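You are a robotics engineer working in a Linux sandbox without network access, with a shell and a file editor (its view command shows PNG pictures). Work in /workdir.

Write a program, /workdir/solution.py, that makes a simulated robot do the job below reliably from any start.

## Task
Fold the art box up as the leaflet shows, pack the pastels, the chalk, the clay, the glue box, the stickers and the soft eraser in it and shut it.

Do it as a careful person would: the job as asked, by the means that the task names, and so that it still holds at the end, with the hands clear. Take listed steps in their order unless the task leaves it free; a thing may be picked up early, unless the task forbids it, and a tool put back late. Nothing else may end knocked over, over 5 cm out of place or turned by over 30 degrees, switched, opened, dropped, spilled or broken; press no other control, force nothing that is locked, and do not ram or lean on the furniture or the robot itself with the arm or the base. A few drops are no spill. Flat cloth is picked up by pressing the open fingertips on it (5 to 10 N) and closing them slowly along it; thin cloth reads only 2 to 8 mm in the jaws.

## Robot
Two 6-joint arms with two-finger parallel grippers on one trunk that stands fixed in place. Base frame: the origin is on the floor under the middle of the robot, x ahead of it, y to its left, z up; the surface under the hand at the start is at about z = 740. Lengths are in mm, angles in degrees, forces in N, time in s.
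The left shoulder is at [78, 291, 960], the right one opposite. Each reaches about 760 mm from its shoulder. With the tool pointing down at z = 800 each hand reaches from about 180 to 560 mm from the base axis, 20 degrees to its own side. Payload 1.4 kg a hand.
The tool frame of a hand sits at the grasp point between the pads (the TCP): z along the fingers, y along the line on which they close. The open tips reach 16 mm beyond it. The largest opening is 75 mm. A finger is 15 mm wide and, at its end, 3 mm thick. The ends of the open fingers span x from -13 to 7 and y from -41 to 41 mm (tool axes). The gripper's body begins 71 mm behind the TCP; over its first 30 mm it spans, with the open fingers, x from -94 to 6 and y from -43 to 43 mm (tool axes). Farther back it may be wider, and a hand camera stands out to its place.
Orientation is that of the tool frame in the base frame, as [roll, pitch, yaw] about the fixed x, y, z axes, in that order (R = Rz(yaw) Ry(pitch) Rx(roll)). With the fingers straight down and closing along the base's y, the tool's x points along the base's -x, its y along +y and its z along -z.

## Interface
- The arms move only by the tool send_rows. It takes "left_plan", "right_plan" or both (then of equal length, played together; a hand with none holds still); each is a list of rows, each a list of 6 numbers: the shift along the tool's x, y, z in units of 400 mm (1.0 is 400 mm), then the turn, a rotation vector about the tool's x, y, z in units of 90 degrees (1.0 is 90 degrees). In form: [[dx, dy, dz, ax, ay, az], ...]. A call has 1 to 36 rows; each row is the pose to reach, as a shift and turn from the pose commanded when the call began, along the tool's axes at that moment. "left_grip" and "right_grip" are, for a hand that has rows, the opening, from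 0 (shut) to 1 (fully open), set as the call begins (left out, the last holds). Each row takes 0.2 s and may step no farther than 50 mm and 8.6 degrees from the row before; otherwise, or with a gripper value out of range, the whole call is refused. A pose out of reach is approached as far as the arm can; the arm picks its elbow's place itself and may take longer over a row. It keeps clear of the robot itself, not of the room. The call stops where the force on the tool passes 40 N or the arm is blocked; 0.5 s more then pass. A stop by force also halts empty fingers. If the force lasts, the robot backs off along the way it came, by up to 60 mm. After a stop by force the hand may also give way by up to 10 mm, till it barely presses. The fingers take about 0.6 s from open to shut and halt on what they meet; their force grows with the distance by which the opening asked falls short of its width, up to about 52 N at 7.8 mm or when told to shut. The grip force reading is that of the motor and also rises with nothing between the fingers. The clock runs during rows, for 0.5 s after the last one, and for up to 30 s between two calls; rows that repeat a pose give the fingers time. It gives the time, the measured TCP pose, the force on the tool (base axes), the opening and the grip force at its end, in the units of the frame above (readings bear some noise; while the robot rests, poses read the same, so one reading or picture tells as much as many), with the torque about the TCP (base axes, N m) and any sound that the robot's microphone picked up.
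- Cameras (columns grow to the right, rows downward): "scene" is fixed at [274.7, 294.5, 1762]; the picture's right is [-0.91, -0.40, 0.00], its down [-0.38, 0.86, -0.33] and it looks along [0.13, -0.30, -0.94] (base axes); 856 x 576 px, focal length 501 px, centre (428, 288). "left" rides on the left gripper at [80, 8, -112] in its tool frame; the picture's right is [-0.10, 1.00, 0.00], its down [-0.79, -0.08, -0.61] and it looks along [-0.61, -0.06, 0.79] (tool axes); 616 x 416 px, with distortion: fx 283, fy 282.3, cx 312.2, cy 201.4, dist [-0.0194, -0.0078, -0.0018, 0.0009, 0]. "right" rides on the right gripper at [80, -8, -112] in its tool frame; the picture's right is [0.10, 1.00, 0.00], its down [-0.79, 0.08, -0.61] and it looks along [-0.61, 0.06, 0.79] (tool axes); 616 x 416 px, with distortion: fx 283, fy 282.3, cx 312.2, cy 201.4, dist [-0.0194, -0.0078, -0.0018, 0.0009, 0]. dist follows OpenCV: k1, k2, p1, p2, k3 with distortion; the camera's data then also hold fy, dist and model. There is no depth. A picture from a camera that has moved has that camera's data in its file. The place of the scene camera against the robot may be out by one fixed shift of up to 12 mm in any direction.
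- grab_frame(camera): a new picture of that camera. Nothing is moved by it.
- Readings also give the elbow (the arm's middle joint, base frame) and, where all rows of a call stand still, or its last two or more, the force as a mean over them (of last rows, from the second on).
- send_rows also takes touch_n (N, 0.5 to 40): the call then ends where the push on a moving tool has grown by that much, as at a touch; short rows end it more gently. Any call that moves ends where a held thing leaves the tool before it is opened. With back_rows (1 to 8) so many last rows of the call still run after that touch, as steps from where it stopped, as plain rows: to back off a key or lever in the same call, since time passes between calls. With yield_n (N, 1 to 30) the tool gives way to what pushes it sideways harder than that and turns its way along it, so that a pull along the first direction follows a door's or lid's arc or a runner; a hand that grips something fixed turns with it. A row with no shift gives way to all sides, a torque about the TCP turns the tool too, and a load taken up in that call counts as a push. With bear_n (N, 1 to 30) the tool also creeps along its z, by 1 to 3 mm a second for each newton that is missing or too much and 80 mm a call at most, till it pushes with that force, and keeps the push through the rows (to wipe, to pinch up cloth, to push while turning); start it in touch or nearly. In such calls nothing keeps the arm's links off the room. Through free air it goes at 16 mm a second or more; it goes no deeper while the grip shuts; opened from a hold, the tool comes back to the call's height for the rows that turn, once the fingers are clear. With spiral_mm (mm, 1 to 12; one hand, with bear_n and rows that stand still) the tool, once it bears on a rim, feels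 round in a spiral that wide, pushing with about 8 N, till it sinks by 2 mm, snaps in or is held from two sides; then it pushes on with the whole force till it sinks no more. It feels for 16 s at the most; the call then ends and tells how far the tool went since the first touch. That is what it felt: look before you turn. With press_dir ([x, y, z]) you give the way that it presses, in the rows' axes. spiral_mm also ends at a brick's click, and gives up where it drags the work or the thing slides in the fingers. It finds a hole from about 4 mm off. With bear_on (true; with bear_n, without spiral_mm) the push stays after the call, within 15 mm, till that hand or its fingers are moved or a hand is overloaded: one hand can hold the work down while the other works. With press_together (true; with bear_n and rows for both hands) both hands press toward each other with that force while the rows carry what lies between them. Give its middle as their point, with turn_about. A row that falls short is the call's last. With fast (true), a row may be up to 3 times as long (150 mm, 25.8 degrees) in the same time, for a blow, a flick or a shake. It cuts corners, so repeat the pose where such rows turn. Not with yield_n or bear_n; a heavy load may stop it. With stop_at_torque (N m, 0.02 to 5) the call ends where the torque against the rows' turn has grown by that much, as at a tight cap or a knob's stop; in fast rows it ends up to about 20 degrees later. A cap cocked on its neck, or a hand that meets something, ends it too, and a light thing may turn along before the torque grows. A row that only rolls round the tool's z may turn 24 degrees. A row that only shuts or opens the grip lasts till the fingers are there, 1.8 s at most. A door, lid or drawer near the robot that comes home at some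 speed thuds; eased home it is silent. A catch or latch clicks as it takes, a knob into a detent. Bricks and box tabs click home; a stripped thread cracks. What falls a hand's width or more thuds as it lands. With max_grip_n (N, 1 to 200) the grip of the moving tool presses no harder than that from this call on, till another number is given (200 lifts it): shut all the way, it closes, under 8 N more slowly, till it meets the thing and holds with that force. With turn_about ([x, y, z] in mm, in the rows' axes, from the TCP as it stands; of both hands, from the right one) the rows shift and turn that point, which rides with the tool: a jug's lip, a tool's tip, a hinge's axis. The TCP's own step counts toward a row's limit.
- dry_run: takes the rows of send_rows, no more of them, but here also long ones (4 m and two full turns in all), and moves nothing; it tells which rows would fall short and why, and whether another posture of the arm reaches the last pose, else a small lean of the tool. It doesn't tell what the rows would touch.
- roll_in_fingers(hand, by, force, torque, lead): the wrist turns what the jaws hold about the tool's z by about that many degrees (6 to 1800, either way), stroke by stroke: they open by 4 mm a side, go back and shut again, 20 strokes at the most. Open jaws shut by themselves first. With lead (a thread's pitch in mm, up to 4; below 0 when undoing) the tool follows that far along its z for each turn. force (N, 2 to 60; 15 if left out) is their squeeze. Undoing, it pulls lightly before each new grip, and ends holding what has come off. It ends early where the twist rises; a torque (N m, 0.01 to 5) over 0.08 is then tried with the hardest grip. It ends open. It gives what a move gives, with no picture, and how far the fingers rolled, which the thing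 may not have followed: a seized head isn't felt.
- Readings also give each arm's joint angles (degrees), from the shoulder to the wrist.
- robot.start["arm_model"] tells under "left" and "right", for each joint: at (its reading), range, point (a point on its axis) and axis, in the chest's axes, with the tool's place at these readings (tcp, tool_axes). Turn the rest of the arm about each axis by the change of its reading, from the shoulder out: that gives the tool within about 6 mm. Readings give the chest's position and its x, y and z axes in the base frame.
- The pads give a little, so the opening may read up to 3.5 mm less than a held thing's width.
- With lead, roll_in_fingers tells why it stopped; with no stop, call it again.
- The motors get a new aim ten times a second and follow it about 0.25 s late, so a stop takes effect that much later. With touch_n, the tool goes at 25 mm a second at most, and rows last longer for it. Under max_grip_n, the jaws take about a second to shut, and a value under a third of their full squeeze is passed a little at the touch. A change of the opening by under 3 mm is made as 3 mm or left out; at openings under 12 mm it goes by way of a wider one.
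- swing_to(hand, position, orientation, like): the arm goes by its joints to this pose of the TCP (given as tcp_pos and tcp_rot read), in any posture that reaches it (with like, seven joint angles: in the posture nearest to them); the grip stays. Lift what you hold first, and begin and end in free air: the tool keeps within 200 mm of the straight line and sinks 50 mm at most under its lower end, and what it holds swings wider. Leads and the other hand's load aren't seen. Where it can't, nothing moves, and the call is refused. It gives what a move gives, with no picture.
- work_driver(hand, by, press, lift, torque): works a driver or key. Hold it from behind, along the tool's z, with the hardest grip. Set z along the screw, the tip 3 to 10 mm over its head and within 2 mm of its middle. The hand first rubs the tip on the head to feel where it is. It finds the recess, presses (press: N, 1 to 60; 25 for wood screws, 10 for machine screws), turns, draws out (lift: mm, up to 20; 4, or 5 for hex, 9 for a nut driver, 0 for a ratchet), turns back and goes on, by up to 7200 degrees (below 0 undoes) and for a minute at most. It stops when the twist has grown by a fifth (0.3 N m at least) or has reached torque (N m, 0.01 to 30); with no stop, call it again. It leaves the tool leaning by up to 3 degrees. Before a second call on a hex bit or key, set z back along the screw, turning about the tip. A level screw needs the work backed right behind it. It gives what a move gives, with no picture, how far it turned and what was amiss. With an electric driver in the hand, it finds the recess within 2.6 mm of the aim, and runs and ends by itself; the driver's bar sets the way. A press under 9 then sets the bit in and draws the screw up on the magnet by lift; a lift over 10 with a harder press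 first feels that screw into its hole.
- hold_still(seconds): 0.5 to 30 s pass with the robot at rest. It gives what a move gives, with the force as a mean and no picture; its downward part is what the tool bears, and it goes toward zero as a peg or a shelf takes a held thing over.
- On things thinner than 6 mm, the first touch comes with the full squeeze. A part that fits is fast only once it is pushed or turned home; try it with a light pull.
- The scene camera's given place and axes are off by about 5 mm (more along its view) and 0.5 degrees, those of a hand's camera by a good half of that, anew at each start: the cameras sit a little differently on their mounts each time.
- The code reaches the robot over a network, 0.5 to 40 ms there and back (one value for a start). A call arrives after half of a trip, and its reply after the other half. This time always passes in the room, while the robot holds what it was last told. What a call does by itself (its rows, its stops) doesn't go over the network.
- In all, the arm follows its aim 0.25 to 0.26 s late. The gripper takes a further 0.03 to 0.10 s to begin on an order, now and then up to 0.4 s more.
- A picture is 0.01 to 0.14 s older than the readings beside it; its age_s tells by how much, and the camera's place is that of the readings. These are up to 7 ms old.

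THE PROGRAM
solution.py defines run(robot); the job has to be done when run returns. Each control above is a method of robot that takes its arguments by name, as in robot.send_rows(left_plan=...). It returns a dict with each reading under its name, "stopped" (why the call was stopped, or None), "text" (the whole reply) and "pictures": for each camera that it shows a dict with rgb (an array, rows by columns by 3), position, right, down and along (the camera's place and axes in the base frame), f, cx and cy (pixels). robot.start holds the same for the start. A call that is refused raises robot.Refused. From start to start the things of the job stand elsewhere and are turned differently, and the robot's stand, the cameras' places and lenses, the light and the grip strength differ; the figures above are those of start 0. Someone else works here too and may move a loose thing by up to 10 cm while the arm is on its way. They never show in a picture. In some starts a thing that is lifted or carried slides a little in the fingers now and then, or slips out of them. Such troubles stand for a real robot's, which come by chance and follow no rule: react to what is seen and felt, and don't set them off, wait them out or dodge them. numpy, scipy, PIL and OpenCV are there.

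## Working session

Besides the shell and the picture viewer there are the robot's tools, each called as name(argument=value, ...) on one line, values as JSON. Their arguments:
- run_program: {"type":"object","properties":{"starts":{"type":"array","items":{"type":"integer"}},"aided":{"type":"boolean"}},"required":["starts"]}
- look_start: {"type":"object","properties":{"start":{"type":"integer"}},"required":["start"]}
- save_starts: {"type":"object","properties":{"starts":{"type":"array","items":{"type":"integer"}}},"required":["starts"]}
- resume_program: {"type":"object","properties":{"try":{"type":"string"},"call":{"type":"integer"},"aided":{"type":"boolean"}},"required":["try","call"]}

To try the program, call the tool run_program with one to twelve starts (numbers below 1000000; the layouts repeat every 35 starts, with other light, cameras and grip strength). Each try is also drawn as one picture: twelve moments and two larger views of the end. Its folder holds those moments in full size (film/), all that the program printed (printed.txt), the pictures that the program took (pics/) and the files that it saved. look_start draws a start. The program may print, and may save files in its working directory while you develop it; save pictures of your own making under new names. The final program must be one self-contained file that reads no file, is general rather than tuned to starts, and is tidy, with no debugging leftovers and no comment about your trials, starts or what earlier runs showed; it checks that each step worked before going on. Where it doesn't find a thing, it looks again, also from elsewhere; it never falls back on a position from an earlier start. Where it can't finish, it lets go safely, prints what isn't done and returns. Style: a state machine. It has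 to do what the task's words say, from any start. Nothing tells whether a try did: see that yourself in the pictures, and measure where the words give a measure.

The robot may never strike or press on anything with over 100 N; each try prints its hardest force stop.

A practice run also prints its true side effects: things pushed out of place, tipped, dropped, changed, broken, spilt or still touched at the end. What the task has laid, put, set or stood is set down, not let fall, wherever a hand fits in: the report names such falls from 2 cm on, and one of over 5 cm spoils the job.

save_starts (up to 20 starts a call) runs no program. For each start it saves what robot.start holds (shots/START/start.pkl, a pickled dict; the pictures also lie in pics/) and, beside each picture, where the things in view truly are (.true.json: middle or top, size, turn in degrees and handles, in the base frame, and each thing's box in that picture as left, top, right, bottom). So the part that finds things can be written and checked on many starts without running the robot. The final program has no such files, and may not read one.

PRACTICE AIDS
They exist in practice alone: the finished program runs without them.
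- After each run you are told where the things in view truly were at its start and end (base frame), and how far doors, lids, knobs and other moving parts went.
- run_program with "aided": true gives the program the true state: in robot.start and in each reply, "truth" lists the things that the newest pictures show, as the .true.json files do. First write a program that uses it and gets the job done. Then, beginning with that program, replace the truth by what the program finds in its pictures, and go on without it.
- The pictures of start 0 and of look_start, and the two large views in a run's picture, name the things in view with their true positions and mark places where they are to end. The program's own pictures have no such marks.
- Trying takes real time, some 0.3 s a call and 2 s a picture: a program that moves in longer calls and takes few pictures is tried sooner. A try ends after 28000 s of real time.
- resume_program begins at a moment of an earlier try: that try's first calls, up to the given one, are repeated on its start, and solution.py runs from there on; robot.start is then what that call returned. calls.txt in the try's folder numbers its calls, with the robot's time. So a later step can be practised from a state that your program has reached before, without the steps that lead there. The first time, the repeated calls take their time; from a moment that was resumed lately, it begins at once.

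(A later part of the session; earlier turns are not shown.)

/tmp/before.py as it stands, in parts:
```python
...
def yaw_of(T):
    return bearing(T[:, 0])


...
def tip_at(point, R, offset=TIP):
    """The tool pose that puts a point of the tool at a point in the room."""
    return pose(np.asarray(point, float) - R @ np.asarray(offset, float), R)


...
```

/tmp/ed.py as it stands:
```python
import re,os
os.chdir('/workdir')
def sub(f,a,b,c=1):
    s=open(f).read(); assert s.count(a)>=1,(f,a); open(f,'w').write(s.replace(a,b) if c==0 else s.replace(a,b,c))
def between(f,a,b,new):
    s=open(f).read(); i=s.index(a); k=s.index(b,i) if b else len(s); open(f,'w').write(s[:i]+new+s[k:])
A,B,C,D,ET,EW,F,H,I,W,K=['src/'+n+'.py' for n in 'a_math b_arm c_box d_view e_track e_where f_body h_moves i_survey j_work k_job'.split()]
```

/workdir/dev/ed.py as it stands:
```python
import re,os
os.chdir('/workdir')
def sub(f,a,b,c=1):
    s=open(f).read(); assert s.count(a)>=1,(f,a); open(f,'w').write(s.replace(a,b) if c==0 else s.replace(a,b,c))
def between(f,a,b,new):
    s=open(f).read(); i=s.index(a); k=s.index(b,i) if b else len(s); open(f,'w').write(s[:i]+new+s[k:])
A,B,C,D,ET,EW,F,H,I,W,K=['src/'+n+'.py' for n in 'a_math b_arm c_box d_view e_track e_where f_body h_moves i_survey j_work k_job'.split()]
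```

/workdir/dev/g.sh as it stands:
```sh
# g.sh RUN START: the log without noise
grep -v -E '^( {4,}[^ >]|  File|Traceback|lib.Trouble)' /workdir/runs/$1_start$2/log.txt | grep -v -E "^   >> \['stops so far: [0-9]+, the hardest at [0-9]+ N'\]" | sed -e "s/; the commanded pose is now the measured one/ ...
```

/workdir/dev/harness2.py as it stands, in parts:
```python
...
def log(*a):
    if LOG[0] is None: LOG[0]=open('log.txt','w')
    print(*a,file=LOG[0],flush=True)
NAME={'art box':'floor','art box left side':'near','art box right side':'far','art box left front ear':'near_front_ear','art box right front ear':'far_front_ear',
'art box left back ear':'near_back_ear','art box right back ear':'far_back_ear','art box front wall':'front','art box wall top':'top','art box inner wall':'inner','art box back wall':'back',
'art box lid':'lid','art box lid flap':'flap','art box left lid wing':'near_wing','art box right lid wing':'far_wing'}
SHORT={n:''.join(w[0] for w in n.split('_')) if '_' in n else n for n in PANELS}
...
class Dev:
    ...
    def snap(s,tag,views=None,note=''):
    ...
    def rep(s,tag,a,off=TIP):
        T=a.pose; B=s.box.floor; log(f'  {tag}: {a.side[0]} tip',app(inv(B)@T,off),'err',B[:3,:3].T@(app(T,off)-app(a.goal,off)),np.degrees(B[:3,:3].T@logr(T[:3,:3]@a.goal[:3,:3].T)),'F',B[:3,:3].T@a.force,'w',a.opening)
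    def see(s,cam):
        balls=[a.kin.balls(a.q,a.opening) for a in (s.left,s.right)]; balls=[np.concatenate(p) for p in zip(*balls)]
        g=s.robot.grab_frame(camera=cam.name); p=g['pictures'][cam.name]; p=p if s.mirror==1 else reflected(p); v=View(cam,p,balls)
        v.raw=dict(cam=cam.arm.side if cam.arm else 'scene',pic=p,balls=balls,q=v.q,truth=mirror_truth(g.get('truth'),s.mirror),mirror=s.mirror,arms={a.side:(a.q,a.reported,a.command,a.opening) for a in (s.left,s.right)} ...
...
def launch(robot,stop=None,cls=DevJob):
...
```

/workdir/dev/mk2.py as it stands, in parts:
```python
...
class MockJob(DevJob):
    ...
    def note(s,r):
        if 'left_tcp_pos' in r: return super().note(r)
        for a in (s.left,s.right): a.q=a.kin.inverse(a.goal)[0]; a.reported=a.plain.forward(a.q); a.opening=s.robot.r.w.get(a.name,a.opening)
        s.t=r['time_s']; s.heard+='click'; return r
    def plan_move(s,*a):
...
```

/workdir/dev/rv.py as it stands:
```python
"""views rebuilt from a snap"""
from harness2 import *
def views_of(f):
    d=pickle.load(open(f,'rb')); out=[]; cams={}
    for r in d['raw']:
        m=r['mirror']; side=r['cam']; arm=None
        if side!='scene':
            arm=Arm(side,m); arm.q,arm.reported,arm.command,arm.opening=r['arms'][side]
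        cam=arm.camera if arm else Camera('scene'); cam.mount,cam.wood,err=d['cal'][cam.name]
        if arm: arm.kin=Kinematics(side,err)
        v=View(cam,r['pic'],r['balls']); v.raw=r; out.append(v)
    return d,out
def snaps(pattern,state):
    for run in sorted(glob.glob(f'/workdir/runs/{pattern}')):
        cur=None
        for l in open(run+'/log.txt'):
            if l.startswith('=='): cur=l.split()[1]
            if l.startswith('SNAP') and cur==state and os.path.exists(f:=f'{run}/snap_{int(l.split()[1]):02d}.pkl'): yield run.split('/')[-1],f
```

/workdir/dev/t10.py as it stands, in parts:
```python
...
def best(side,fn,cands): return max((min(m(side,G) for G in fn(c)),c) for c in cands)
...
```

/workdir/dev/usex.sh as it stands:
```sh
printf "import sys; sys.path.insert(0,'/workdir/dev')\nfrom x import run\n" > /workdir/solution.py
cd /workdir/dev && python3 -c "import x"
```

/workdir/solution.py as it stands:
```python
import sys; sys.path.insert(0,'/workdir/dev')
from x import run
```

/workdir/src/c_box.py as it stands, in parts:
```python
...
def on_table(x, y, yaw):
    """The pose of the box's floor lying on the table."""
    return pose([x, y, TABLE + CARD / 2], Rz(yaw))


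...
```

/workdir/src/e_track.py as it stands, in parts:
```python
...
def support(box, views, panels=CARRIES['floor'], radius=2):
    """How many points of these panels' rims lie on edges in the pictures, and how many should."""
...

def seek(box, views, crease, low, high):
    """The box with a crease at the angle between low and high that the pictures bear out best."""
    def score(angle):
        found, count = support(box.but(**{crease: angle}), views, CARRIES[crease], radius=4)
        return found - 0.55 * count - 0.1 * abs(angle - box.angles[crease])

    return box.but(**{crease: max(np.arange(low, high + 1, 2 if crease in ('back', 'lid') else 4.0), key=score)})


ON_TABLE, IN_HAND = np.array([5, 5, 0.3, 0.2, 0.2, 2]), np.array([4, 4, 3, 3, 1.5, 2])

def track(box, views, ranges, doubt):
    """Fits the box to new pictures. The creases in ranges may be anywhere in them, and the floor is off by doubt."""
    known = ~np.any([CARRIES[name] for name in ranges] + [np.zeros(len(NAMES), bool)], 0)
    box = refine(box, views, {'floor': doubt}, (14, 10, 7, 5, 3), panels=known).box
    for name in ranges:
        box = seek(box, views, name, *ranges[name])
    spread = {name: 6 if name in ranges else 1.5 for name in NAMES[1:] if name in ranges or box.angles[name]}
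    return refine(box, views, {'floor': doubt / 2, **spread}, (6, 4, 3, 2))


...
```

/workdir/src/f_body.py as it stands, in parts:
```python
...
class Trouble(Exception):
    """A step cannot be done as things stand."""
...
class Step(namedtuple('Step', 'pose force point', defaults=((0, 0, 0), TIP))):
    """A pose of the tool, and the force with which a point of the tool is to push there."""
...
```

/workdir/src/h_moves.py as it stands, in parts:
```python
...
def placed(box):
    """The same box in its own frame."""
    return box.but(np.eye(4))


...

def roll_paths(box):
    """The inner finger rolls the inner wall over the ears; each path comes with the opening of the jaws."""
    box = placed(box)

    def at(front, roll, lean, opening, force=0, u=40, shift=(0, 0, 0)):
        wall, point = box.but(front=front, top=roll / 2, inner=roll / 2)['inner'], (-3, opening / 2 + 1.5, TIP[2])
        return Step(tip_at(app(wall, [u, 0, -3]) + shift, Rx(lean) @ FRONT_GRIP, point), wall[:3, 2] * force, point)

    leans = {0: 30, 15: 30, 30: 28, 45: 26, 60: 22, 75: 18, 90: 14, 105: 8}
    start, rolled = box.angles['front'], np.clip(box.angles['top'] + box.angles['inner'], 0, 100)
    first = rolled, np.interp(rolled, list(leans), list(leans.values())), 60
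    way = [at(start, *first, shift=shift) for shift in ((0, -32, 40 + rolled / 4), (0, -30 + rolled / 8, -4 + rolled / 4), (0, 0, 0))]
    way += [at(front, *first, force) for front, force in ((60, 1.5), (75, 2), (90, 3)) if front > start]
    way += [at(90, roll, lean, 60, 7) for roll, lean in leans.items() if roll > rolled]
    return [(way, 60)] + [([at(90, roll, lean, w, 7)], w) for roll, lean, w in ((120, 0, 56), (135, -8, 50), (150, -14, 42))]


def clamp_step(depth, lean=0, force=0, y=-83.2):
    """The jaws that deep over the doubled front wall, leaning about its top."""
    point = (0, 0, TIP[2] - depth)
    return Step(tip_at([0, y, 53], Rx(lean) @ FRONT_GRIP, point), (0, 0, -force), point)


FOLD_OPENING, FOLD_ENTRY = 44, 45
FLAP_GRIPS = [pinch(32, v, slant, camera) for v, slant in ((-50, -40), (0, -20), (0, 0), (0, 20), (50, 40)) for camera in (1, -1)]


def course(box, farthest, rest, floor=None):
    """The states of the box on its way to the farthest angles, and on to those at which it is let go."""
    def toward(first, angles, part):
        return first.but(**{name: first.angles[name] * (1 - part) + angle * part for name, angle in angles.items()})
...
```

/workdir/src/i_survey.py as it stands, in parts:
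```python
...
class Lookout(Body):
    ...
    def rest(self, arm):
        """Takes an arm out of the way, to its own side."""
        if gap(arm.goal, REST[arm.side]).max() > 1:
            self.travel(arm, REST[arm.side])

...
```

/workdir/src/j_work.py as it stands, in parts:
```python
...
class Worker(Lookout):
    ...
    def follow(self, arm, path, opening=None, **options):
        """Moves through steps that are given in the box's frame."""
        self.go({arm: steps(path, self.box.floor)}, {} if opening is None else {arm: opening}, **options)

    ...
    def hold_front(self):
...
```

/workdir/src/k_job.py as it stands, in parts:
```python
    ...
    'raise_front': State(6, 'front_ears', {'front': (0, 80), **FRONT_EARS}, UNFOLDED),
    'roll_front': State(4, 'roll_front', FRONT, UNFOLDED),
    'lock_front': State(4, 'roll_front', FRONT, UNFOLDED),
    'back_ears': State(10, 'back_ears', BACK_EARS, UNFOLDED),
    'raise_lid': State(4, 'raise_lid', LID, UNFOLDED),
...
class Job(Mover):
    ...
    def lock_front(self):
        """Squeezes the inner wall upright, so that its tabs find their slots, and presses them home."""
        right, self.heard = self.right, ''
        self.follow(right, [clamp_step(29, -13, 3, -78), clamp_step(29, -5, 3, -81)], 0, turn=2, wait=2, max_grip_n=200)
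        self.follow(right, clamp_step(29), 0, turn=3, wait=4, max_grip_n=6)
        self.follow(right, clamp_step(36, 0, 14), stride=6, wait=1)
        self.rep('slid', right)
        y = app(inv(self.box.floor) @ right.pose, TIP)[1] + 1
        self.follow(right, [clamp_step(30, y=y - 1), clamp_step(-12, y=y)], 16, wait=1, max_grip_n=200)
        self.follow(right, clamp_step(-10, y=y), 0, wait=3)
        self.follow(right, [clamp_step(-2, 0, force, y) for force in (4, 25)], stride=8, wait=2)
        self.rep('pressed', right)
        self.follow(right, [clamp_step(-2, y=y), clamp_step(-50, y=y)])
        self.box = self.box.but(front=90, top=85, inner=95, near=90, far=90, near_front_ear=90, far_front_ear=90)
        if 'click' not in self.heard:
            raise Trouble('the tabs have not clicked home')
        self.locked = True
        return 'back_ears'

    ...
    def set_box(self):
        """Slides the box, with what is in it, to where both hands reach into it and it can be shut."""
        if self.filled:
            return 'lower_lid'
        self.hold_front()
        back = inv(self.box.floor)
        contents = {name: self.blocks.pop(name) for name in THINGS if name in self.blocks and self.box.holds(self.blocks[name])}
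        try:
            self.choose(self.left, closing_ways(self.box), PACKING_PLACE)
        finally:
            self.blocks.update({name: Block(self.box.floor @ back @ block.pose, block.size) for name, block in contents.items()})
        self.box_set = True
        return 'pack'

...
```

resume_program(try="081_start2338", call=225, aided=true)

```text
start 2338: the program ran to its end; ended at 439 s after 3 calls; force stops 0; side effects: art box is still touched; art box inner is still touched; picture: runs/083_start2338/film.png
truly, at the start (base frame, mm): art box middle [542.0, -69.0, 741.0], turned 32.0 degrees; pastels middle [424.0, 344.0, 748.0], turned -80.0 degrees; art box inside top [541.0, -68.0, 743.0], turned 32.0 degrees; chalk middle [527.0, 341.0, 750.0], turned 152.0 degrees; clay middle [458.0, 469.0, 749.0], turned 108.0 degrees; glue box middle [368.0, -396.0, 750.0], turned 78.0 degrees; stickers middle [523.0, -392.0, 750.0], turned 49.0 degrees; soft eraser middle [474.0, -297.0, 748.0], turned 11.0 degrees; art box left side middle [433.0, -136.0, 741.0], turned to 0.0 degrees (shut 90.0, open 0.0); art box left front ear middle [492.0, -232.0, 741.0], turned to -0.0 degrees (shut 90.0, open 0.0); art box left back ear middle [374.0, -41.0, 741.0], turned to 0.0 degrees (shut 90.0, open 0.0); art box front wall middle [602.0, -165.0, 741.0], turned to -0.0 degrees (shut 90.0, open 0.0); art box left lid wing middle [324.0, 60.0, 741.0], turned to 0.0 degrees (shut 90.0, open 0.0); art box back wall middle [483.0, 27.0, 741.0], turned to -0.0 degrees (shut 90.0, open 0.0); art box wall top middle [617.0, -191.0, 741.0], turned to -0.0 degrees (shut 90.0, open 0.0); art box inner wall middle [633.0, -216.0, 741.0], turned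 to -0.0 degrees (shut 90.0, open 0.0)
truly, at the end (base frame, mm): art box middle [410.0, -84.0, 741.0], turned -15.0 degrees; pastels middle [410.0, 596.0, 748.0], turned -180.0 degrees; art box inside top [410.0, -82.0, 743.0], turned -15.0 degrees; chalk middle [527.0, 341.0, 750.0], turned 152.0 degrees; clay middle [458.0, 469.0, 749.0], turned 108.0 degrees; glue box middle [368.0, -396.0, 750.0], turned 78.0 degrees; stickers middle [523.0, -392.0, 750.0], turned 49.0 degrees; soft eraser middle [626.0, -359.0, 748.0], turned 1.0 degrees; art box inner wall middle [385.0, -174.0, 793.0], turned to 73.5 degrees (shut 90.0, open 0.0); art box back wall middle [440.0, 26.0, 742.0], turned to 0.2 degrees (shut 90.0, open 0.0); art box wall top middle [378.0, -199.0, 786.0], turned to 48.2 degrees (shut 90.0, open 0.0); art box front wall middle [383.0, -184.0, 762.0], turned to 50.3 degrees (shut 90.0, open 0.0); art box left front ear middle [318.0, -146.0, 768.0], turned to 87.7 degrees (shut 90.0, open 0.0); art box right front ear middle [457.0, -184.0, 768.0], turned to 87.7 degrees (shut 90.0, open 0.0); art box left back ear middle [323.0, 50.0, 768.0], turned to -37.9 degrees (shut 90.0, open 0.0); art box right back ear middle [553.0, -12.0, 768.0], turned to -37.9 degrees (shut 90.0, open 0.0)
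truly, parts that move: art box left side turns from 90 (shut) to 0 (open) degrees: 0 at the start, 0 to 0 on the way, 0 at the end; art box left front ear turns from 90 (shut) to 0 (open) degrees: -0 at the start, -0 to 90 on the way, 87.7 at the end; art box left back ear turns from 90 (shut) to 0 (open) degrees: 0 at the start, -37.9 to 0 on the way, -37.9 at the end; art box front wall turns from 90 (shut) to 0 (open) degrees: -0 at the start, -0 to 90.5 on the way, 50.3 at the end; art box left lid wing turns from 90 (shut) to 0 (open) degrees: 0 at the start, 0 to 0 on the way, 0 at the end; art box back wall turns from 90 (shut) to 0 (open) degrees: -0 at the start, -0 to 1 on the way, 0.2 at the end; art box wall top turns from 90 (shut) to 0 (open) degrees: -0 at the start, -0 to 84.6 on the way, 48.2 at the end; art box inner wall turns from 90 (shut) to 0 (open) degrees: -0 at the start, -0 to 121.1 on the way, 73.5 at the end
```

```bash
cd /workdir/dev; grep -c "views and look" ../src/i_survey.py; cat > e16.py <<'E'
from ed import *
sub(K,"""        self.follow(right, [clamp_step(30, y=y - 1), clamp_step(-12, y=y)], 16, wait=1, max_grip_n=200)
        self.follow(right, clamp_step(-10, y=y), 0, wait=3)
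        self.follow(right, [clamp_step(-2, 0, force, y) for force in (4, 25)], stride=8, wait=2)
        self.rep('pressed', right)
""","""        self.follow(right, clamp_step(36, 0, 8), 16, wait=4, max_grip_n=200)
        self.follow(right, [clamp_step(30, y=y - 1), clamp_step(-12, y=y)], wait=1)
        self.follow(right, clamp_step(-10, y=y), 0, wait=3)
        self.follow(right, [clamp_step(-2, 0, force, y) for force in (4, 25)], stride=8, wait=2)
        self.rep('pressed', right)
        if self.heard.count('click') < 2:
            self.follow(right, clamp_step(-2, 0, 32, y), stride=4, wait=2)
            self.rep('harder', right)
""")
sub(H,"""np.clip(box.angles['top'] + box.angles['inner'], 0, 100)
    first = rolled, np.interp(rolled, list(leans), list(leans.values())), 60
""","""np.clip(box.angles['top'] + box.angles['inner'], 0, 120)
    first = rolled, leans[0], 60
""")
sub(H,"for roll, lean in leans.items() if roll > rolled]","for roll, lean in leans.items() if roll > min(rolled, 100)]")
between(ET,"def seek(","ON_TABLE, IN_HAND",'''def seek(box, views, ranges):
    """The box with some creases at the angles within their ranges that the pictures bear out best."""
    def score(guess, creases):
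        found, count = support(guess, views, np.any([CARRIES[name] for name in creases], 0), radius=4)
        return found - 0.55 * count - 0.1 * sum(abs(guess.angles[name] - box.angles[name]) for name in creases)

    def one_by_one(guess):
        for name, (low, high) in ranges.items():
            angles = np.arange(low, high + 1, 2 if name in ('back', 'lid') else 4.0)
            guess = max((guess.but(**{name: angle}) for angle in angles), key=lambda guess: score(guess, [name]))
        return guess

    hanging = [name for name in ranges if PANELS[name].parent in ranges]
    starts = [box.but(**{name: part * ranges[name][1] for name in hanging}) for part in (0, 0.3, 0.6) if len(hanging) > 1]
    return max(map(one_by_one, [box] + starts), key=lambda guess: score(guess, ranges))


''')
sub(ET,"""    for name in ranges:
        box = seek(box, views, name, *ranges[name])
""","""    box = seek(box, views, ranges) if ranges else box
""")
E
python3 e16.py; cat > q37.py <<'E'
from rv import *
def one(f):
    d,V=views_of(f); box,a,k=d['before']
    doubt=a[0] if a else ON_TABLE
    box=box.but(on_table(*box.floor[:2,3],yaw_of(box.floor)))
    t0=time.process_time(); b=track(box,V,k,doubt).box
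    T={NAME[t['name']]:t['now'] for v in V for t in v.raw['truth'] if 'now' in t}
    print(f[14:],{n:(round(b.angles[n]),round(d['box'].angles[n]),T.get(n)) for n in k},round(time.process_time()-t0,1))
import sys
for f in sys.argv[1:]: one(f)
E
python3 q37.py /workdir/runs/081_start2338/snap_1[2-9].pkl $(grep -H "SNAP.*back lid flap" /workdir/runs/0[678]*/log.txt | awk '{split($1,a,":"); sub("log.txt","",a[1]); printf "%ssnap_%02d.pkl\n",a[1],$2}' | head -12)
```

```text
1
081_start2338/snap_12.pkl {'front': (49, 52, 50.3), 'top': (63, 30, 46.6), 'inner': (54, 87, 68.3)} 0.6
081_start2338/snap_13.pkl {'front': (51, 51, 50.3), 'top': (32, 32, 46.6), 'inner': (87, 87, 68.3)} 0.7
081_start2338/snap_14.pkl {'front': (47, 40, 21.1), 'top': (88, 89, 35.0), 'inner': (97, 95, 32.0)} 0.7
081_start2338/snap_15.pkl {'front': (20, 20, 21.1), 'top': (80, 80, 35.0), 'inner': (101, 101, 32.0)} 0.6
081_start2338/snap_16.pkl {'front': (47, 47, 21.1), 'top': (88, 88, 35.0), 'inner': (97, 97, 32.0)} 0.7
081_start2338/snap_17.pkl {'front': (34, 34, 21.1), 'top': (87, 87, 35.0), 'inner': (95, 95, 32.0)} 0.6
081_start2338/snap_18.pkl {'front': (38, 38, 20.0), 'top': (88, 88, 35.0), 'inner': (95, 95, 32.0)} 0.6
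081_start2338/snap_19.pkl {'front': (47, 47, 20.0), 'top': (84, 84, 35.0), 'inner': (100, 100, 32.0)} 0.7
075_start2107/snap_50.pkl {'back': (90, 90, 87.7), 'lid': (88, 88, 94.6), 'flap': (65, 65, 85.2), 'near_wing': (109, 109, 90.3), 'far_wing': (93, 93, 88.6)} 1.7
075_start2107/snap_51.pkl {'back': (92, 92, 87.7), 'lid': (86, 86, 94.6), 'flap': (104, 104, 85.2), 'near_wing': (109, 109, 90.3), 'far_wing': (93, 93, None)} 1.7
075_start2107/snap_52.pkl {'back': (90, 90, 87.7), 'lid': (89, 89, 94.5), 'flap': (66, 66, 85.3), 'near_wing': (109, 109, 90.3), 'far_wing': (97, 97, None)} 1.6
075_start2107/snap_53.pkl {'back': (91, 91, 87.7), 'lid': (86, 86, 94.5), 'flap': (76, 76, 85.3), 'near_wing': (109, 109, 90.3), 'far_wing': (96, 96, None)} 1.6
081_start2318/snap_36.pkl {'back': (92, 22, None), 'lid': (87, -1, -0.8), 'flap': (75, 81, 76.2), 'near_wing': (81, 88, 88.5), 'far_wing': (89, 87, 88.1)} 1.6
081_start2318/snap_37.pkl {'back': (22, 22, 22.1), 'lid': (-2, -2, -0.8), 'flap': (73, 73, 76.2), 'near_wing': (82, 82, 88.5), 'far_wing': (85, 85, 88.1)} 1.4
```

```bash
cd /workdir/dev; cat > e17.py <<'E'
from ed import *
between(ET,"def seek(","ON_TABLE, IN_HAND",'''def seek(box, views, crease, low, high):
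    """The box with a crease at the angle between low and high that the pictures bear out best."""
    def score(angle):
        found, count = support(box.but(**{crease: angle}), views, CARRIES[crease], radius=4)
        return found - 0.55 * count - 0.1 * abs(angle - box.angles[crease])

    return box.but(**{crease: max(np.arange(low, high + 1, 2 if crease in ('back', 'lid') else 4.0), key=score)})


''')
sub(ET,"""    box = seek(box, views, ranges) if ranges else box
""","""    for name in ranges:
        box = seek(box, views, name, *ranges[name])
""")
E
python3 e17.py; python3 q37.py /workdir/runs/081_start2318/snap_36.pkl
cat > x.py <<'E'
from harness2 import *
class X(DevJob):
    def tell(s,tag):
        V=[s.see(c) for c in (s.scene,s.left.camera,s.right.camera)]
        T={NAME[t['name']]:t for v in V for t in v.raw['truth'] if t['name'] in NAME}
        log('  T',tag,{SHORT[k]:round(T[k]['now'],1) for k in ('front','top','inner','near','far','near_front_ear','far_front_ear') if k in T},T['floor']['centre'] if 'floor' in T else '')
        s.rep('    ',s.right); s.snap(tag,V)
    def follow(s,arm,*a,**k):
        super().follow(arm,*a,**k)
        if arm is s.right and s.working in('lock_front','roll_front'): s.tell(s.working)
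def run(robot): launch(robot,'back_ears',X)
import harness2; harness2.MAXREC=1
E
python3 mk2.py back_ears roll_front 081_start2338 | tail; sh usex.sh; ls ../runs/081_start2338/k2_roll*; sh g.sh 081 2318 200 | grep -B14 -A8 "PRINT set_box"
```

```text
081_start2318/snap_36.pkl {'back': (22, 22, None), 'lid': (-1, -1, -0.8), 'flap': (81, 81, 76.2), 'near_wing': (88, 88, 88.5), 'far_wing': (87, 87, 88.1)} 0.5
resume 081_start2338 call 323
resume /workdir/runs/081_start2338/k2_roll_front_606.60.pkl 606.6
PRINT Not done: the box is not folded up, nothing is packed and it is not shut.
== None at call 326, 611 s, cpu 0.0
 mock ok
../runs/081_start2338/k2_roll_front_412.30.pkl
../runs/081_start2338/k2_roll_front_456.60.pkl
../runs/081_start2338/k2_roll_front_506.90.pkl
../runs/081_start2338/k2_roll_front_556.60.pkl
../runs/081_start2338/k2_roll_front_606.60.pkl
  found soft eraser [428.7 477.3 748. ] err [1.5 0.2 0. ] 0 (60, 26, 16) tilt 0 views 2
  pick soft eraser left [1.4 0.1]
  at soft eraser: l tip [150.  491.1   1.5] err [1.  1.2 0.5] [ 0.  -0.  -0.1] F [ 0.7  1.1 -0. ] w 51.4
  lifted: l tip [149.5 490.4  36.3] err [-1.3 -0.6 -4.7] [-0.2  0.5 -0.1] F [ 0.1  0.2 -0.3] w 25.0
CARRY depth 227 140 140 top 117
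  put: l tip [-33.1 -31.8  22.8] err [-0.   3.7  0.5] [ 0.5  0.1 -0.2] F [-1.1  3.4  2.5] w 25.0
  found soft eraser [348.4 -68.2 768.6] err [ 0.7  0.  -0.4] 3 (60, 26, 16) tilt 0 views 2
  put soft eraser [5.8 1.7]
== pack at call 478, 843 s, cpu 1.2
SNAP 35 look 0.86 [371. -33.] 10 err [-0.5 -0.4  0.1] tilt 0 
== set_box at call 478, 843 s, cpu 0.4
   >> ['left hand out of reach, approached as far as the arm can: row 8 (row 8: the arm would meet the other arm; short by 32.0 mm and 7.0 degrees)']
   >> ['left hand out of reach, approached as far as the arm can: row 23 (row 23: the arm would meet the other arm; short by 12.0 mm and 3.0 degrees)']
   >> ['left hand out of reach, approached as far as the arm can: row 3 (row 3: the arm would meet the other arm; short by 32.0 mm and 3.0 degrees)']
PRINT set_box: the left arm does not get where it should
== recover at call 486, 853 s, cpu 0.5
  CLOSE right -18 [  20.3 -117.1  106.4]
  CLOSE right -21 [  23.  -119.2  166.1]
   >> ['left hand out of reach, approached as far as the arm can: row 3 (row 3: the arm would meet the other arm; short by 12.0 mm and 0.0 degrees)']
  CLOSE left -17 [-47.5 -55.4 115.5]
SNAP 36 back lid flap near_wing far_wing 0.86 [371. -33.] 10 err [-0.  -0.  -0.1] tilt 0 inner=93/96 back=22? lid=-1 flap=81/76 fw=87 nw=88
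SNAP 37 back lid flap near_wing far_wing 0.85 [371. -33.] 10 err [-0.2 -0.2 -0.1] tilt 0 back=22 lid=-2 flap=73/76 fw=85/88 nw=82/88
  evidence [[29.0, 30.0], [75.0, 84.0], [14.0, 20.0], [40.0, 49.0], [47.0, 57.0]]
```

```bash
cd /workdir/dev; cat > e18.py <<'E'
from ed import *
sub(K,"""            return 'lower_lid'
        self.hold_front()
        back = inv(self.box.floor)
""","""            return 'lower_lid'
        self.rest(self.left)
        self.hold_front()
        back = inv(self.box.floor)
""")
E
python3 e18.py; python3 -c "import x" && echo ok
```

```text
ok
```

resume_program(try="081_start2338", call=236, aided=true)

```text
start 2338: the program ran to its end; ended at 513 s after 73 calls; force stops 0; side effects: none; picture: runs/084_start2338/film.png
truly, at the start (base frame, mm): art box middle [542.0, -69.0, 741.0], turned 32.0 degrees; pastels middle [424.0, 344.0, 748.0], turned -80.0 degrees; art box inside top [541.0, -68.0, 743.0], turned 32.0 degrees; chalk middle [527.0, 341.0, 750.0], turned 152.0 degrees; clay middle [458.0, 469.0, 749.0], turned 108.0 degrees; glue box middle [368.0, -396.0, 750.0], turned 78.0 degrees; stickers middle [523.0, -392.0, 750.0], turned 49.0 degrees; soft eraser middle [474.0, -297.0, 748.0], turned 11.0 degrees; art box left side middle [433.0, -136.0, 741.0], turned to 0.0 degrees (shut 90.0, open 0.0); art box left front ear middle [492.0, -232.0, 741.0], turned to -0.0 degrees (shut 90.0, open 0.0); art box left back ear middle [374.0, -41.0, 741.0], turned to 0.0 degrees (shut 90.0, open 0.0); art box front wall middle [602.0, -165.0, 741.0], turned to -0.0 degrees (shut 90.0, open 0.0); art box left lid wing middle [324.0, 60.0, 741.0], turned to 0.0 degrees (shut 90.0, open 0.0);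 art box back wall middle [483.0, 27.0, 741.0], turned to -0.0 degrees (shut 90.0, open 0.0); art box wall top middle [617.0, -191.0, 741.0], turned to -0.0 degrees (shut 90.0, open 0.0); art box inner wall middle [633.0, -216.0, 741.0], turned to -0.0 degrees (shut 90.0, open 0.0)
truly, at the end (base frame, mm): art box middle [409.0, -84.0, 742.0], turned -15.0 degrees; pastels middle [410.0, 596.0, 748.0], turned -180.0 degrees; art box inside top [410.0, -82.0, 743.0], turned -15.0 degrees; chalk middle [527.0, 341.0, 750.0], turned 152.0 degrees; clay middle [458.0, 469.0, 749.0], turned 108.0 degrees; glue box middle [368.0, -396.0, 750.0], turned 78.0 degrees; stickers middle [523.0, -392.0, 750.0], turned 49.0 degrees; soft eraser middle [626.0, -359.0, 748.0], turned 1.0 degrees; art box inner wall middle [381.0, -187.0, 793.0], turned to 68.2 degrees (shut 90.0, open 0.0); art box wall top middle [376.0, -209.0, 777.0], turned to 46.0 degrees (shut 90.0, open 0.0); art box left front ear middle [316.0, -148.0, 769.0], turned to 85.3 degrees (shut 90.0, open 0.0); art box front wall middle [381.0, -188.0, 757.0], turned to 36.8 degrees (shut 90.0, open 0.0); art box right front ear middle [457.0, -186.0, 768.0], turned to 85.3 degrees (shut 90.0, open 0.0); art box left lid wing middle [355.0, 164.0, 742.0], turned to 0.1 degrees (shut 90.0, open 0.0); art box left side middle [310.0, -57.0, 768.0], turned to 87.7 degrees (shut 90.0, open 0.0); art box lid flap middle [494.0, 229.0, 742.0], turned to 0.0 degrees (shut 90.0, open 0.0)
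truly, parts that move: art box left side turns from 90 (shut) to 0 (open) degrees: 0 at the start, 0 to 92 on the way, 87.7 at the end; art box left front ear turns from 90 (shut) to 0 (open) degrees: -0 at the start, -0 to 105.7 on the way, 85.3 at the end; art box left back ear turns from 90 (shut) to 0 (open) degrees: 0 at the start, -37.9 to 0 on the way, -37.9 at the end; art box front wall turns from 90 (shut) to 0 (open) degrees: -0 at the start, -0 to 70.5 on the way, 36.8 at the end; art box left lid wing turns from 90 (shut) to 0 (open) degrees: 0 at the start, 0 to 0.1 on the way, 0.1 at the end; art box back wall turns from 90 (shut) to 0 (open) degrees: -0 at the start, -0 to 0.2 on the way, 0.1 at the end; art box wall top turns from 90 (shut) to 0 (open) degrees: -0 at the start, -0 to 51.7 on the way, 46 at the end; art box inner wall turns from 90 (shut) to 0 (open) degrees: -0 at the start, -0 to 86.7 on the way, 68.2 at the end
```

```bash
cd /workdir; cut -c1-200 runs/084_start2338/log.txt | grep -v SNAP | head -40; python3 -c "
import cv2,numpy as np
cv2.imwrite('/tmp/a.png',np.vstack([cv2.imread(f'runs/084_start2338/snap_{k:02d}.png') for k in (0,1,2)]))"
```

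```text
resume /workdir/runs/081_start2338/k2_roll_front_456.60.pkl 456.6
  T roll_front {'front': 50.3, 'top': 46.6, 'inner': 68.3, 'nfe': 85.5, 'ffe': 87.3} [410.0, -84.0, 741.0]
      : r tip [  -1.4 -121.8   70.5] err [ 1.6 -0.4  3. ] [ 0.1 -0.4  0.1] F [-0.  -0.6  1.3] w 60.1
  T roll_front {'front': 69.0, 'top': 48.3, 'inner': 70.8, 'nfe': 105.7, 'ffe': 88.6} [410.0, -84.0, 741.0]
      : r tip [ -3.  -83.9  45.3] err [ -0.  -10.9  -0.1] [-2.3 -0.2 -0.1] F [-0.7 -1.2  7.6] w 60.1
  OFF right [35.4  6.8] call 249 [ 19.7  32.6 103.1  41.4  91.   36.5] [ 20.   35.7 105.1  41.6  95.3  36.2]
  T roll_front {'front': 69.0, 'top': 48.3, 'inner': 70.9, 'nfe': 105.5, 'ffe': 88.6} [410.0, -84.0, 741.0]
      : r tip [ -1.6 -83.9  48.4] err [ 1.4 -9.9  9.4] [-1.2  0.3 -0.3] F [ 0.4  2.7 11.2] w 56.2
  OFF right [45.   8.8] call 253 [22.7 36.2 96.9 48.5 96.5 39.5] [ 22.5  40.2  99.2  49.1 101.8  39. ]
  T roll_front {'front': 68.8, 'top': 47.4, 'inner': 72.0, 'nfe': 105.0, 'ffe': 88.6} [410.0, -84.0, 741.0]
      : r tip [ -2.3 -81.4  51.4] err [ 0.7 -5.3 18.1] [-0.2  0.3 -0.1] F [-0.1  1.7 13.7] w 50.3
  OFF right [54.1 11.1] call 257 [ 25.   39.1  92.3  53.2 100.3  41.9] [ 24.   43.9  94.8  54.9 106.5  41.1]
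  T roll_front {'front': 68.6, 'top': 44.3, 'inner': 75.4, 'nfe': 104.3, 'ffe': 88.5} [410.0, -84.0, 741.0]
      : r tip [ -2.1 -78.5  52.5] err [ 0.9  0.7 25.3] [ 1.  -0.2  0.2] F [ 1.3  4.8 16.2] w 42.5
== lock_front at call 257, 479 s, cpu 0.8
  OFF right [38.6  5.4] call 261 [21.9 34.5 99.8 41.9 90.3 38.6] [ 21.2  38.3 101.8  39.4  94.5  37.8]
  T lock_front {'front': 68.2, 'top': 41.8, 'inner': 78.2, 'nfe': 98.6, 'ffe': 88.5} [410.0, -84.0, 741.0]
      : r tip [  0.2 -62.1  48.5] err [ 0.2 21.5 24.4] [ 4.9 -0.  -0.3] F [-2.7  1.3 14.3] w 0.0
  OFF right [33.   4.8] call 265 [ 20.   32.5 103.3  37.9  86.2  36.7] [ 19.3  35.2 105.4  35.7  90.2  35.8]
  T lock_front {'front': 68.4, 'top': 41.8, 'inner': 78.2, 'nfe': 96.8, 'ffe': 88.5} [410.0, -84.0, 741.0]
      : r tip [  0.2 -62.1  49. ] err [ 0.2 21.1 25. ] [ 4.7  0.3 -0.2] F [-0.9  2.1 10.7] w 0.0
  OFF right [64.1  8. ] call 269 [ 19.9  32.8 104.1  36.8  85.9  36.7] [ 19.4  39.6 107.5  31.2  92.4  35.8]
  T lock_front {'front': 70.0, 'top': 34.4, 'inner': 86.4, 'nfe': 96.4, 'ffe': 89.4} [410.0, -84.0, 741.0]
      : r tip [ -1.  -62.4  44.7] err [-1.  20.8 27.7] [ 4.9  0.4 -0.2] F [-3.1  1.2 24.8] w 0.0
  slid: r tip [ -1.  -62.4  44.7] err [-1.  20.8 27.7] [ 4.9  0.4 -0.2] F [-3.1  1.2 24.8] w 0.0
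  OFF right [58.5  9.2] call 273 [ 19.9  32.8 103.7  35.9  83.7  36.7] [ 19.4  38.1 106.8  32.6  91.5  35.8]
  T lock_front {'front': 70.5, 'top': 34.1, 'inner': 86.7, 'near': 92.0, 'nfe': 96.4, 'ffe': 89.5} [410.0, -84.0, 741.0]
      : r tip [ -0.1 -53.4  47.1] err [-0.1 29.8 30.1] [ 7.4  0.7 -0.2] F [-2.6  3.2 19.5] w 15.2
  T lock_front {'front': 53.1, 'top': 42.5, 'inner': 71.7, 'nfe': 85.8, 'ffe': 87.5} [410.0, -84.0, 741.0]
      : r tip [ -3.1 -62.4  61.9] err [-3.1 -1.  -3.1] [0.  1.  0.1] F [1.9 0.3 0.3] w 16.0
  T lock_front {'front': 51.5, 'top': 43.5, 'inner': 68.3, 'nfe': 85.5, 'ffe': 87.4} [410.0, -84.0, 741.0]
      : r tip [ -1.6 -62.7  61.4] err [-1.6 -1.3 -1.6] [-0.2  0.6  0.1] F [ 1.3 -0.8  0.2] w 0.0
  T lock_front {'front': 27.6, 'top': 49.3, 'inner': 77.9, 'nfe': 85.5, 'ffe': 85.2} [410.0, -84.0, 741.0]
      : r tip [ -3.4 -77.9  10. ] err [ -3.4 -16.5 -45. ] [-4.4  0.1 -0. ] F [1.  0.7 3. ] w 0.0
  pressed: r tip [ -3.4 -77.9  10. ] err [ -3.4 -16.5 -45. ] [-4.4  0.1 -0. ] F [1.  0.7 3. ] w 0.0
  OFF right [16.9  2.5] call 289 [ 22.2  40.3 103.   36.2  94.8  38.8] [ 22.   42.1 103.8  36.   95.6  38.4]
  T lock_front {'front': 20.3, 'top': 51.7, 'inner': 83.3, 'nfe': 85.6, 'ffe': 85.3} [410.0, -84.0, 741.0]
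      : r tip [ -4.4 -81.4   0.6] err [ -4.4 -20.  -54.4] [-5.6 -0.1 -0. ] F [0.6 0.4 4.6] w 0.0
  harder: r tip [ -4.4 -81.4   0.6] err [ -4.4 -20.  -54.4] [-5.6 -0.1 -0. ] F [0.6 0.4 4.6] w 0.0
  T lock_front {'front': 36.8, 'top': 46.0, 'inner': 68.2, 'nfe': 85.3, 'ffe': 85.3} [409.0, -84.0, 741.0]
```

View /tmp/a.png

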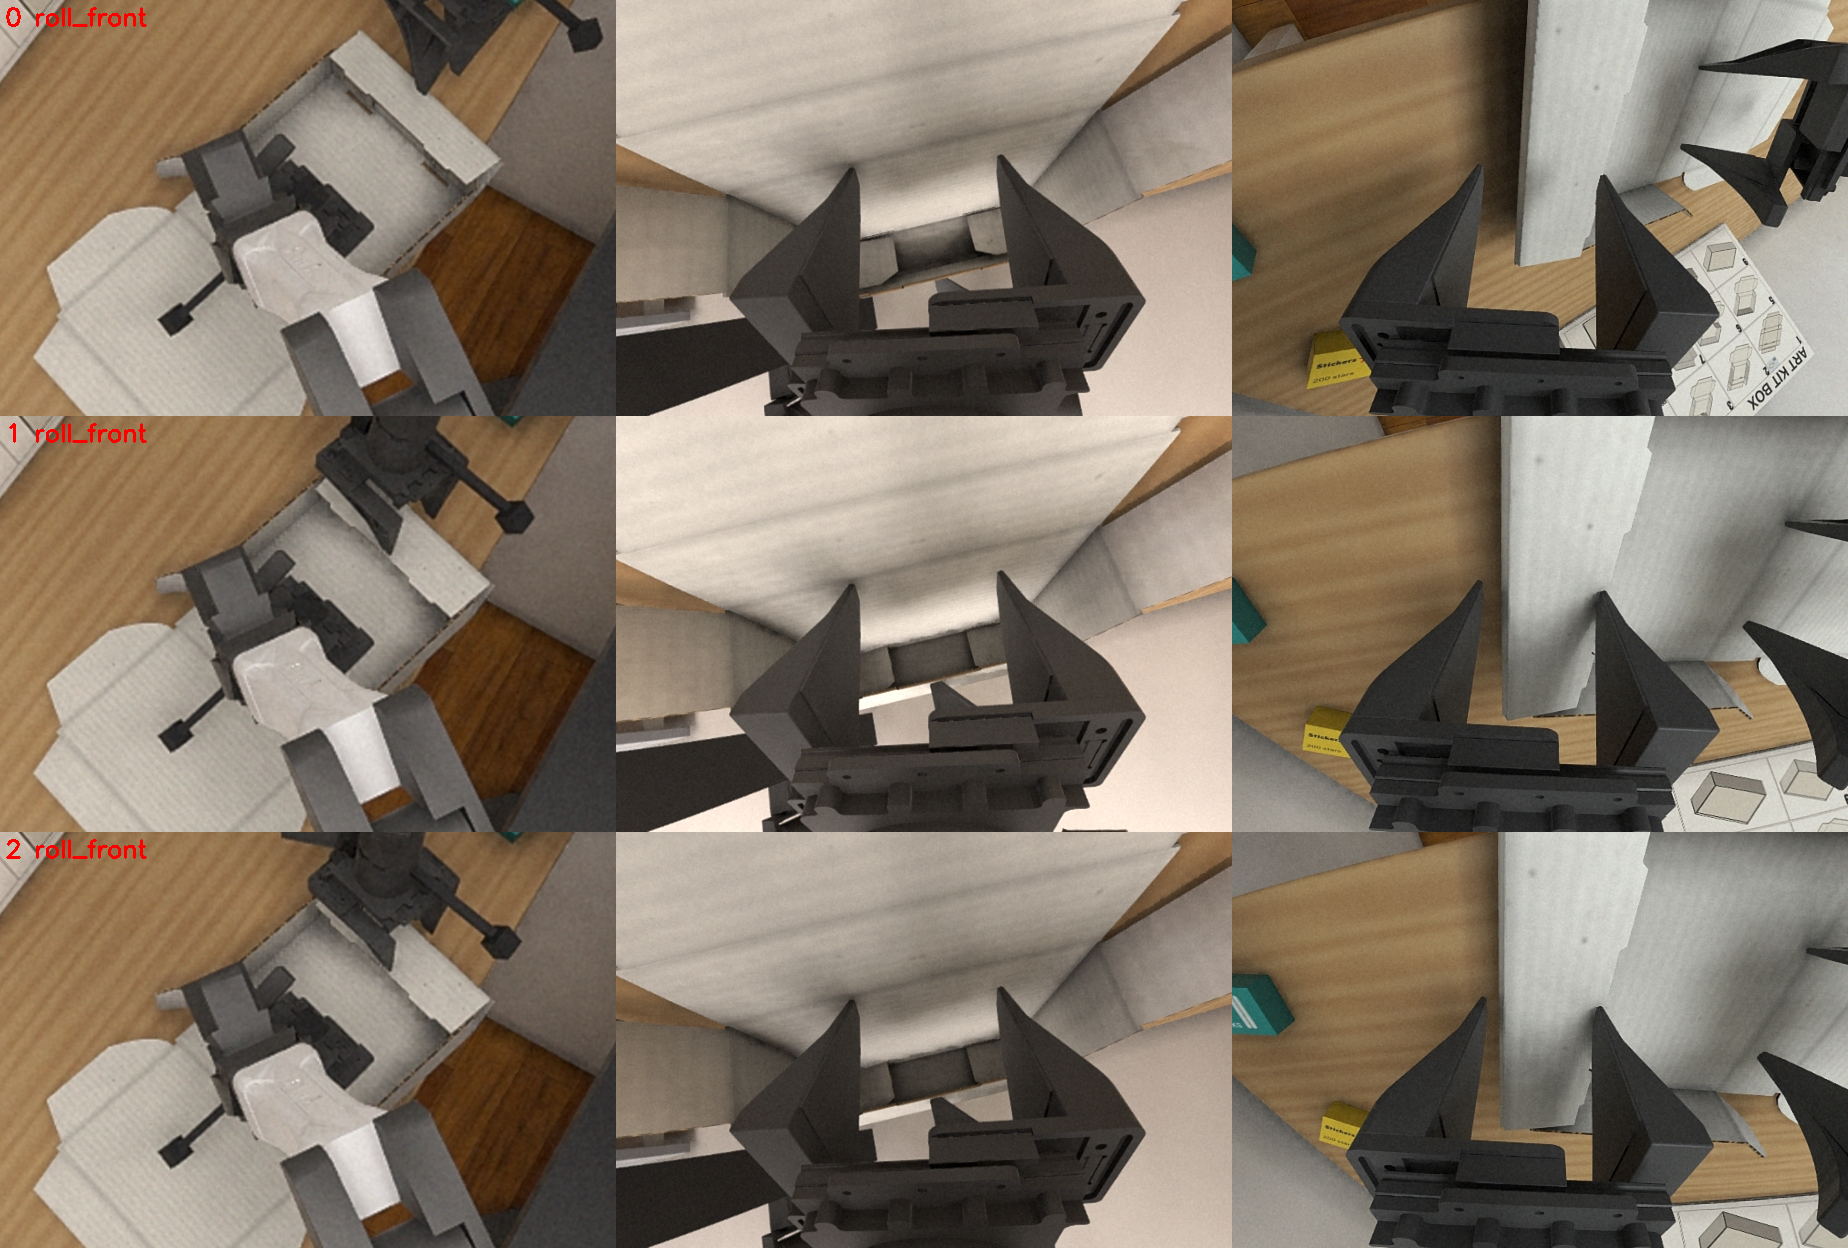

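```bash
cd /workdir/dev; cat > e19.py <<'E'
from ed import *
between(H,"def roll_paths(box):","def clamp_step",'''def roll_paths(box):
    """The inner finger rolls the inner wall over the ears; each path comes with the opening of the jaws.

    A wall that has sprung back half rolled would come down on the ears, so the outer finger first stands it up.
    """
    box = placed(box)

    def inner(front, roll, lean, opening, force=0, shift=(0, 0, 0)):
        wall, point = box.but(front=front, top=roll / 2, inner=roll / 2)['inner'], (-3, opening / 2 + 1.5, TIP[2])
        return Step(tip_at(app(wall, [40, 0, -3]) + shift, Rx(lean) @ FRONT_GRIP, point), wall[:3, 2] * force, point)

    def outer(front, force=0, shift=(0, 0, 0)):
        wall, point = box.but(front=front)['front'], (-3, -30, TIP[2])
        return Step(tip_at(app(wall, [42, 0, -CARD / 2]) + shift, Rx(30) @ FRONT_GRIP, point), wall[:3, 2] * force, point)

    leans = {15: 30, 30: 28, 45: 26, 60: 22, 75: 18, 90: 14, 105: 8}
    start, rolled = box.angles['front'], max(box.angles['top'] + box.angles['inner'], 0)
    raising = [(front, force) for front, force in ((60, 1.5), (75, 2), (90, 3)) if front > start]
    if rolled < 80:
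        shifts = (0, -32, 40 + rolled / 4), (0, -30 + rolled / 8, -4 + rolled / 4), (0, 0, 0)
        way = [inner(start, rolled, 30, 60, shift=shift) for shift in shifts]
        way += [inner(front, rolled, 30, 60, force) for front, force in raising]
        paths = [(way + [inner(90, roll, lean, 60, 7) for roll, lean in leans.items() if roll > rolled], 60)]
    else:
        way = [outer(start, shift=shift) for shift in ((0, -18, 65), (0, -16, 2), (0, 0, 0))]
        paths = [(way + list(itertools.starmap(outer, raising)), 60), ([inner(90, 118, 5, 45, 7)], 45)]
    return paths + [([inner(90, roll, lean, w, 7)], w) for roll, lean, w in ((120, 0, 56), (135, -8, 50), (150, -14, 42))]


''')
sub(K,"""        self.follow(right, clamp_step(29), 0, turn=3, wait=4, max_grip_n=6)
""","""        if not 6 < right.opening < 14:
            raise Trouble('the inner wall has not rolled over')
        self.follow(right, clamp_step(29), 0, turn=3, wait=4, max_grip_n=6)
""")
E
python3 e19.py; grep -n "roll_paths" ../src/*.py; touch ../runs/081_start2338/k2_roll_front_456.60.pkl; python3 mk2.py back_ears roll_front 081_start2338 | tail; sh usex.sh
```

```text
../src/h_moves.py:132:def roll_paths(box):
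../src/h_moves.py:275:             sum([path for path, _ in roll_paths(tray)], []) + [clamp_step(29, -13), clamp_step(36)], front_hook_path(along)]
../src/k_job.py:319:        right, paths = self.right, roll_paths(self.box)
             ^^^^^^^
  File "/workdir/src/k_job.py", line 66, in step
    return getattr(self, state)()
           ~~~~~~~~~~~~~~~~~~~~^^
  File "/workdir/dev/harness2.py", line 110, in recover
    if s.mock: raise RuntimeError('recover')
               ^^^^^^^^^^^^^^^^^^^^^^^^^^^^^
RuntimeError: recover
```

```bash
cd /workdir/dev; python3 - <<'E'
from ed import *
sub('dev/mk2.py',"        s.t=r['time_s']; s.heard+='click'; return r","        if getattr(s,'working','')=='lock_front': s.right.opening=9\n        s.t=r['time_s']; s.heard+='click'; return r")
E
touch ../runs/081_start2338/k2_roll_front_456.60.pkl; python3 mk2.py back_ears roll_front 081_start2338 | tail; sh usex.sh
```

```text
resume 081_start2338 call 236
resume /workdir/runs/081_start2338/k2_roll_front_456.60.pkl 456.6
== lock_front at call 246, 479 s, cpu 0.1
== back_ears at call 254, 494 s, cpu 0.0
 mock ok
```

resume_program(try="081_start2338", call=236, aided=true)

```text
start 2338: the program ran to its end; ended at 497 s after 60 calls; force stops 0; side effects: art box is still touched; picture: runs/085_start2338/film.png
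truly, at the start (base frame, mm): art box middle [542.0, -69.0, 741.0], turned 32.0 degrees; pastels middle [424.0, 344.0, 748.0], turned -80.0 degrees; art box inside top [541.0, -68.0, 743.0], turned 32.0 degrees; chalk middle [527.0, 341.0, 750.0], turned 152.0 degrees; clay middle [458.0, 469.0, 749.0], turned 108.0 degrees; glue box middle [368.0, -396.0, 750.0], turned 78.0 degrees; stickers middle [523.0, -392.0, 750.0], turned 49.0 degrees; soft eraser middle [474.0, -297.0, 748.0], turned 11.0 degrees; art box left side middle [433.0, -136.0, 741.0], turned to 0.0 degrees (shut 90.0, open 0.0); art box left front ear middle [492.0, -232.0, 741.0], turned to -0.0 degrees (shut 90.0, open 0.0); art box left back ear middle [374.0, -41.0, 741.0], turned to 0.0 degrees (shut 90.0, open 0.0); art box front wall middle [602.0, -165.0, 741.0], turned to -0.0 degrees (shut 90.0, open 0.0); art box left lid wing middle [324.0, 60.0, 741.0], turned to 0.0 degrees (shut 90.0, open 0.0); art box back wall middle [483.0, 27.0, 741.0], turned to -0.0 degrees (shut 90.0, open 0.0); art box wall top middle [617.0, -191.0, 741.0], turned to -0.0 degrees (shut 90.0, open 0.0); art box inner wall middle [633.0, -216.0, 741.0], turned to -0.0 degrees (shut 90.0, open 0.0)
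truly, at the end (base frame, mm): art box middle [410.0, -84.0, 741.0], turned -15.0 degrees; pastels middle [410.0, 596.0, 748.0], turned -180.0 degrees; art box inside top [410.0, -83.0, 743.0], turned -15.0 degrees; chalk middle [527.0, 341.0, 750.0], turned 152.0 degrees; clay middle [458.0, 469.0, 749.0], turned 108.0 degrees; glue box middle [368.0, -396.0, 750.0], turned 78.0 degrees; stickers middle [523.0, -392.0, 750.0], turned 49.0 degrees; soft eraser middle [626.0, -359.0, 748.0], turned 1.0 degrees; art box back wall middle [439.0, 25.0, 742.0], turned to 0.1 degrees (shut 90.0, open 0.0); art box wall top middle [388.0, -165.0, 795.0], turned to 80.9 degrees (shut 90.0, open 0.0); art box inner wall middle [389.0, -161.0, 770.0], turned to 98.2 degrees (shut 90.0, open 0.0); art box front wall middle [387.0, -168.0, 768.0], turned to 89.5 degrees (shut 90.0, open 0.0); art box right back ear middle [553.0, -13.0, 768.0], turned to -37.9 degrees (shut 90.0, open 0.0); art box left back ear middle [322.0, 50.0, 768.0], turned to -37.9 degrees (shut 90.0, open 0.0); art box lid middle [468.0, 129.0, 742.0], turned to -0.1 degrees (shut 90.0, open 0.0); art box right side middle [508.0, -111.0, 768.0], turned to 90.0 degrees (shut 90.0, open 0.0)
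truly, parts that move: art box left side turns from 90 (shut) to 0 (open) degrees: 0 at the start, 0 to 89.8 on the way, 89.2 at the end; art box left front ear turns from 90 (shut) to 0 (open) degrees: -0 at the start, -0 to 90 on the way, 90 at the end; art box left back ear turns from 90 (shut) to 0 (open) degrees: 0 at the start, -37.9 to 0 on the way, -37.9 at the end; art box front wall turns from 90 (shut) to 0 (open) degrees: -0 at the start, -0 to 90.5 on the way, 89.5 at the end; art box left lid wing turns from 90 (shut) to 0 (open) degrees: 0 at the start, 0 to 0.1 on the way, 0.1 at the end; art box back wall turns from 90 (shut) to 0 (open) degrees: -0 at the start, -0 to 0.2 on the way, 0.1 at the end; art box wall top turns from 90 (shut) to 0 (open) degrees: -0 at the start, -0 to 80.9 on the way, 80.9 at the end; art box inner wall turns from 90 (shut) to 0 (open) degrees: -0 at the start, -0 to 131.6 on the way, 98.2 at the end
```

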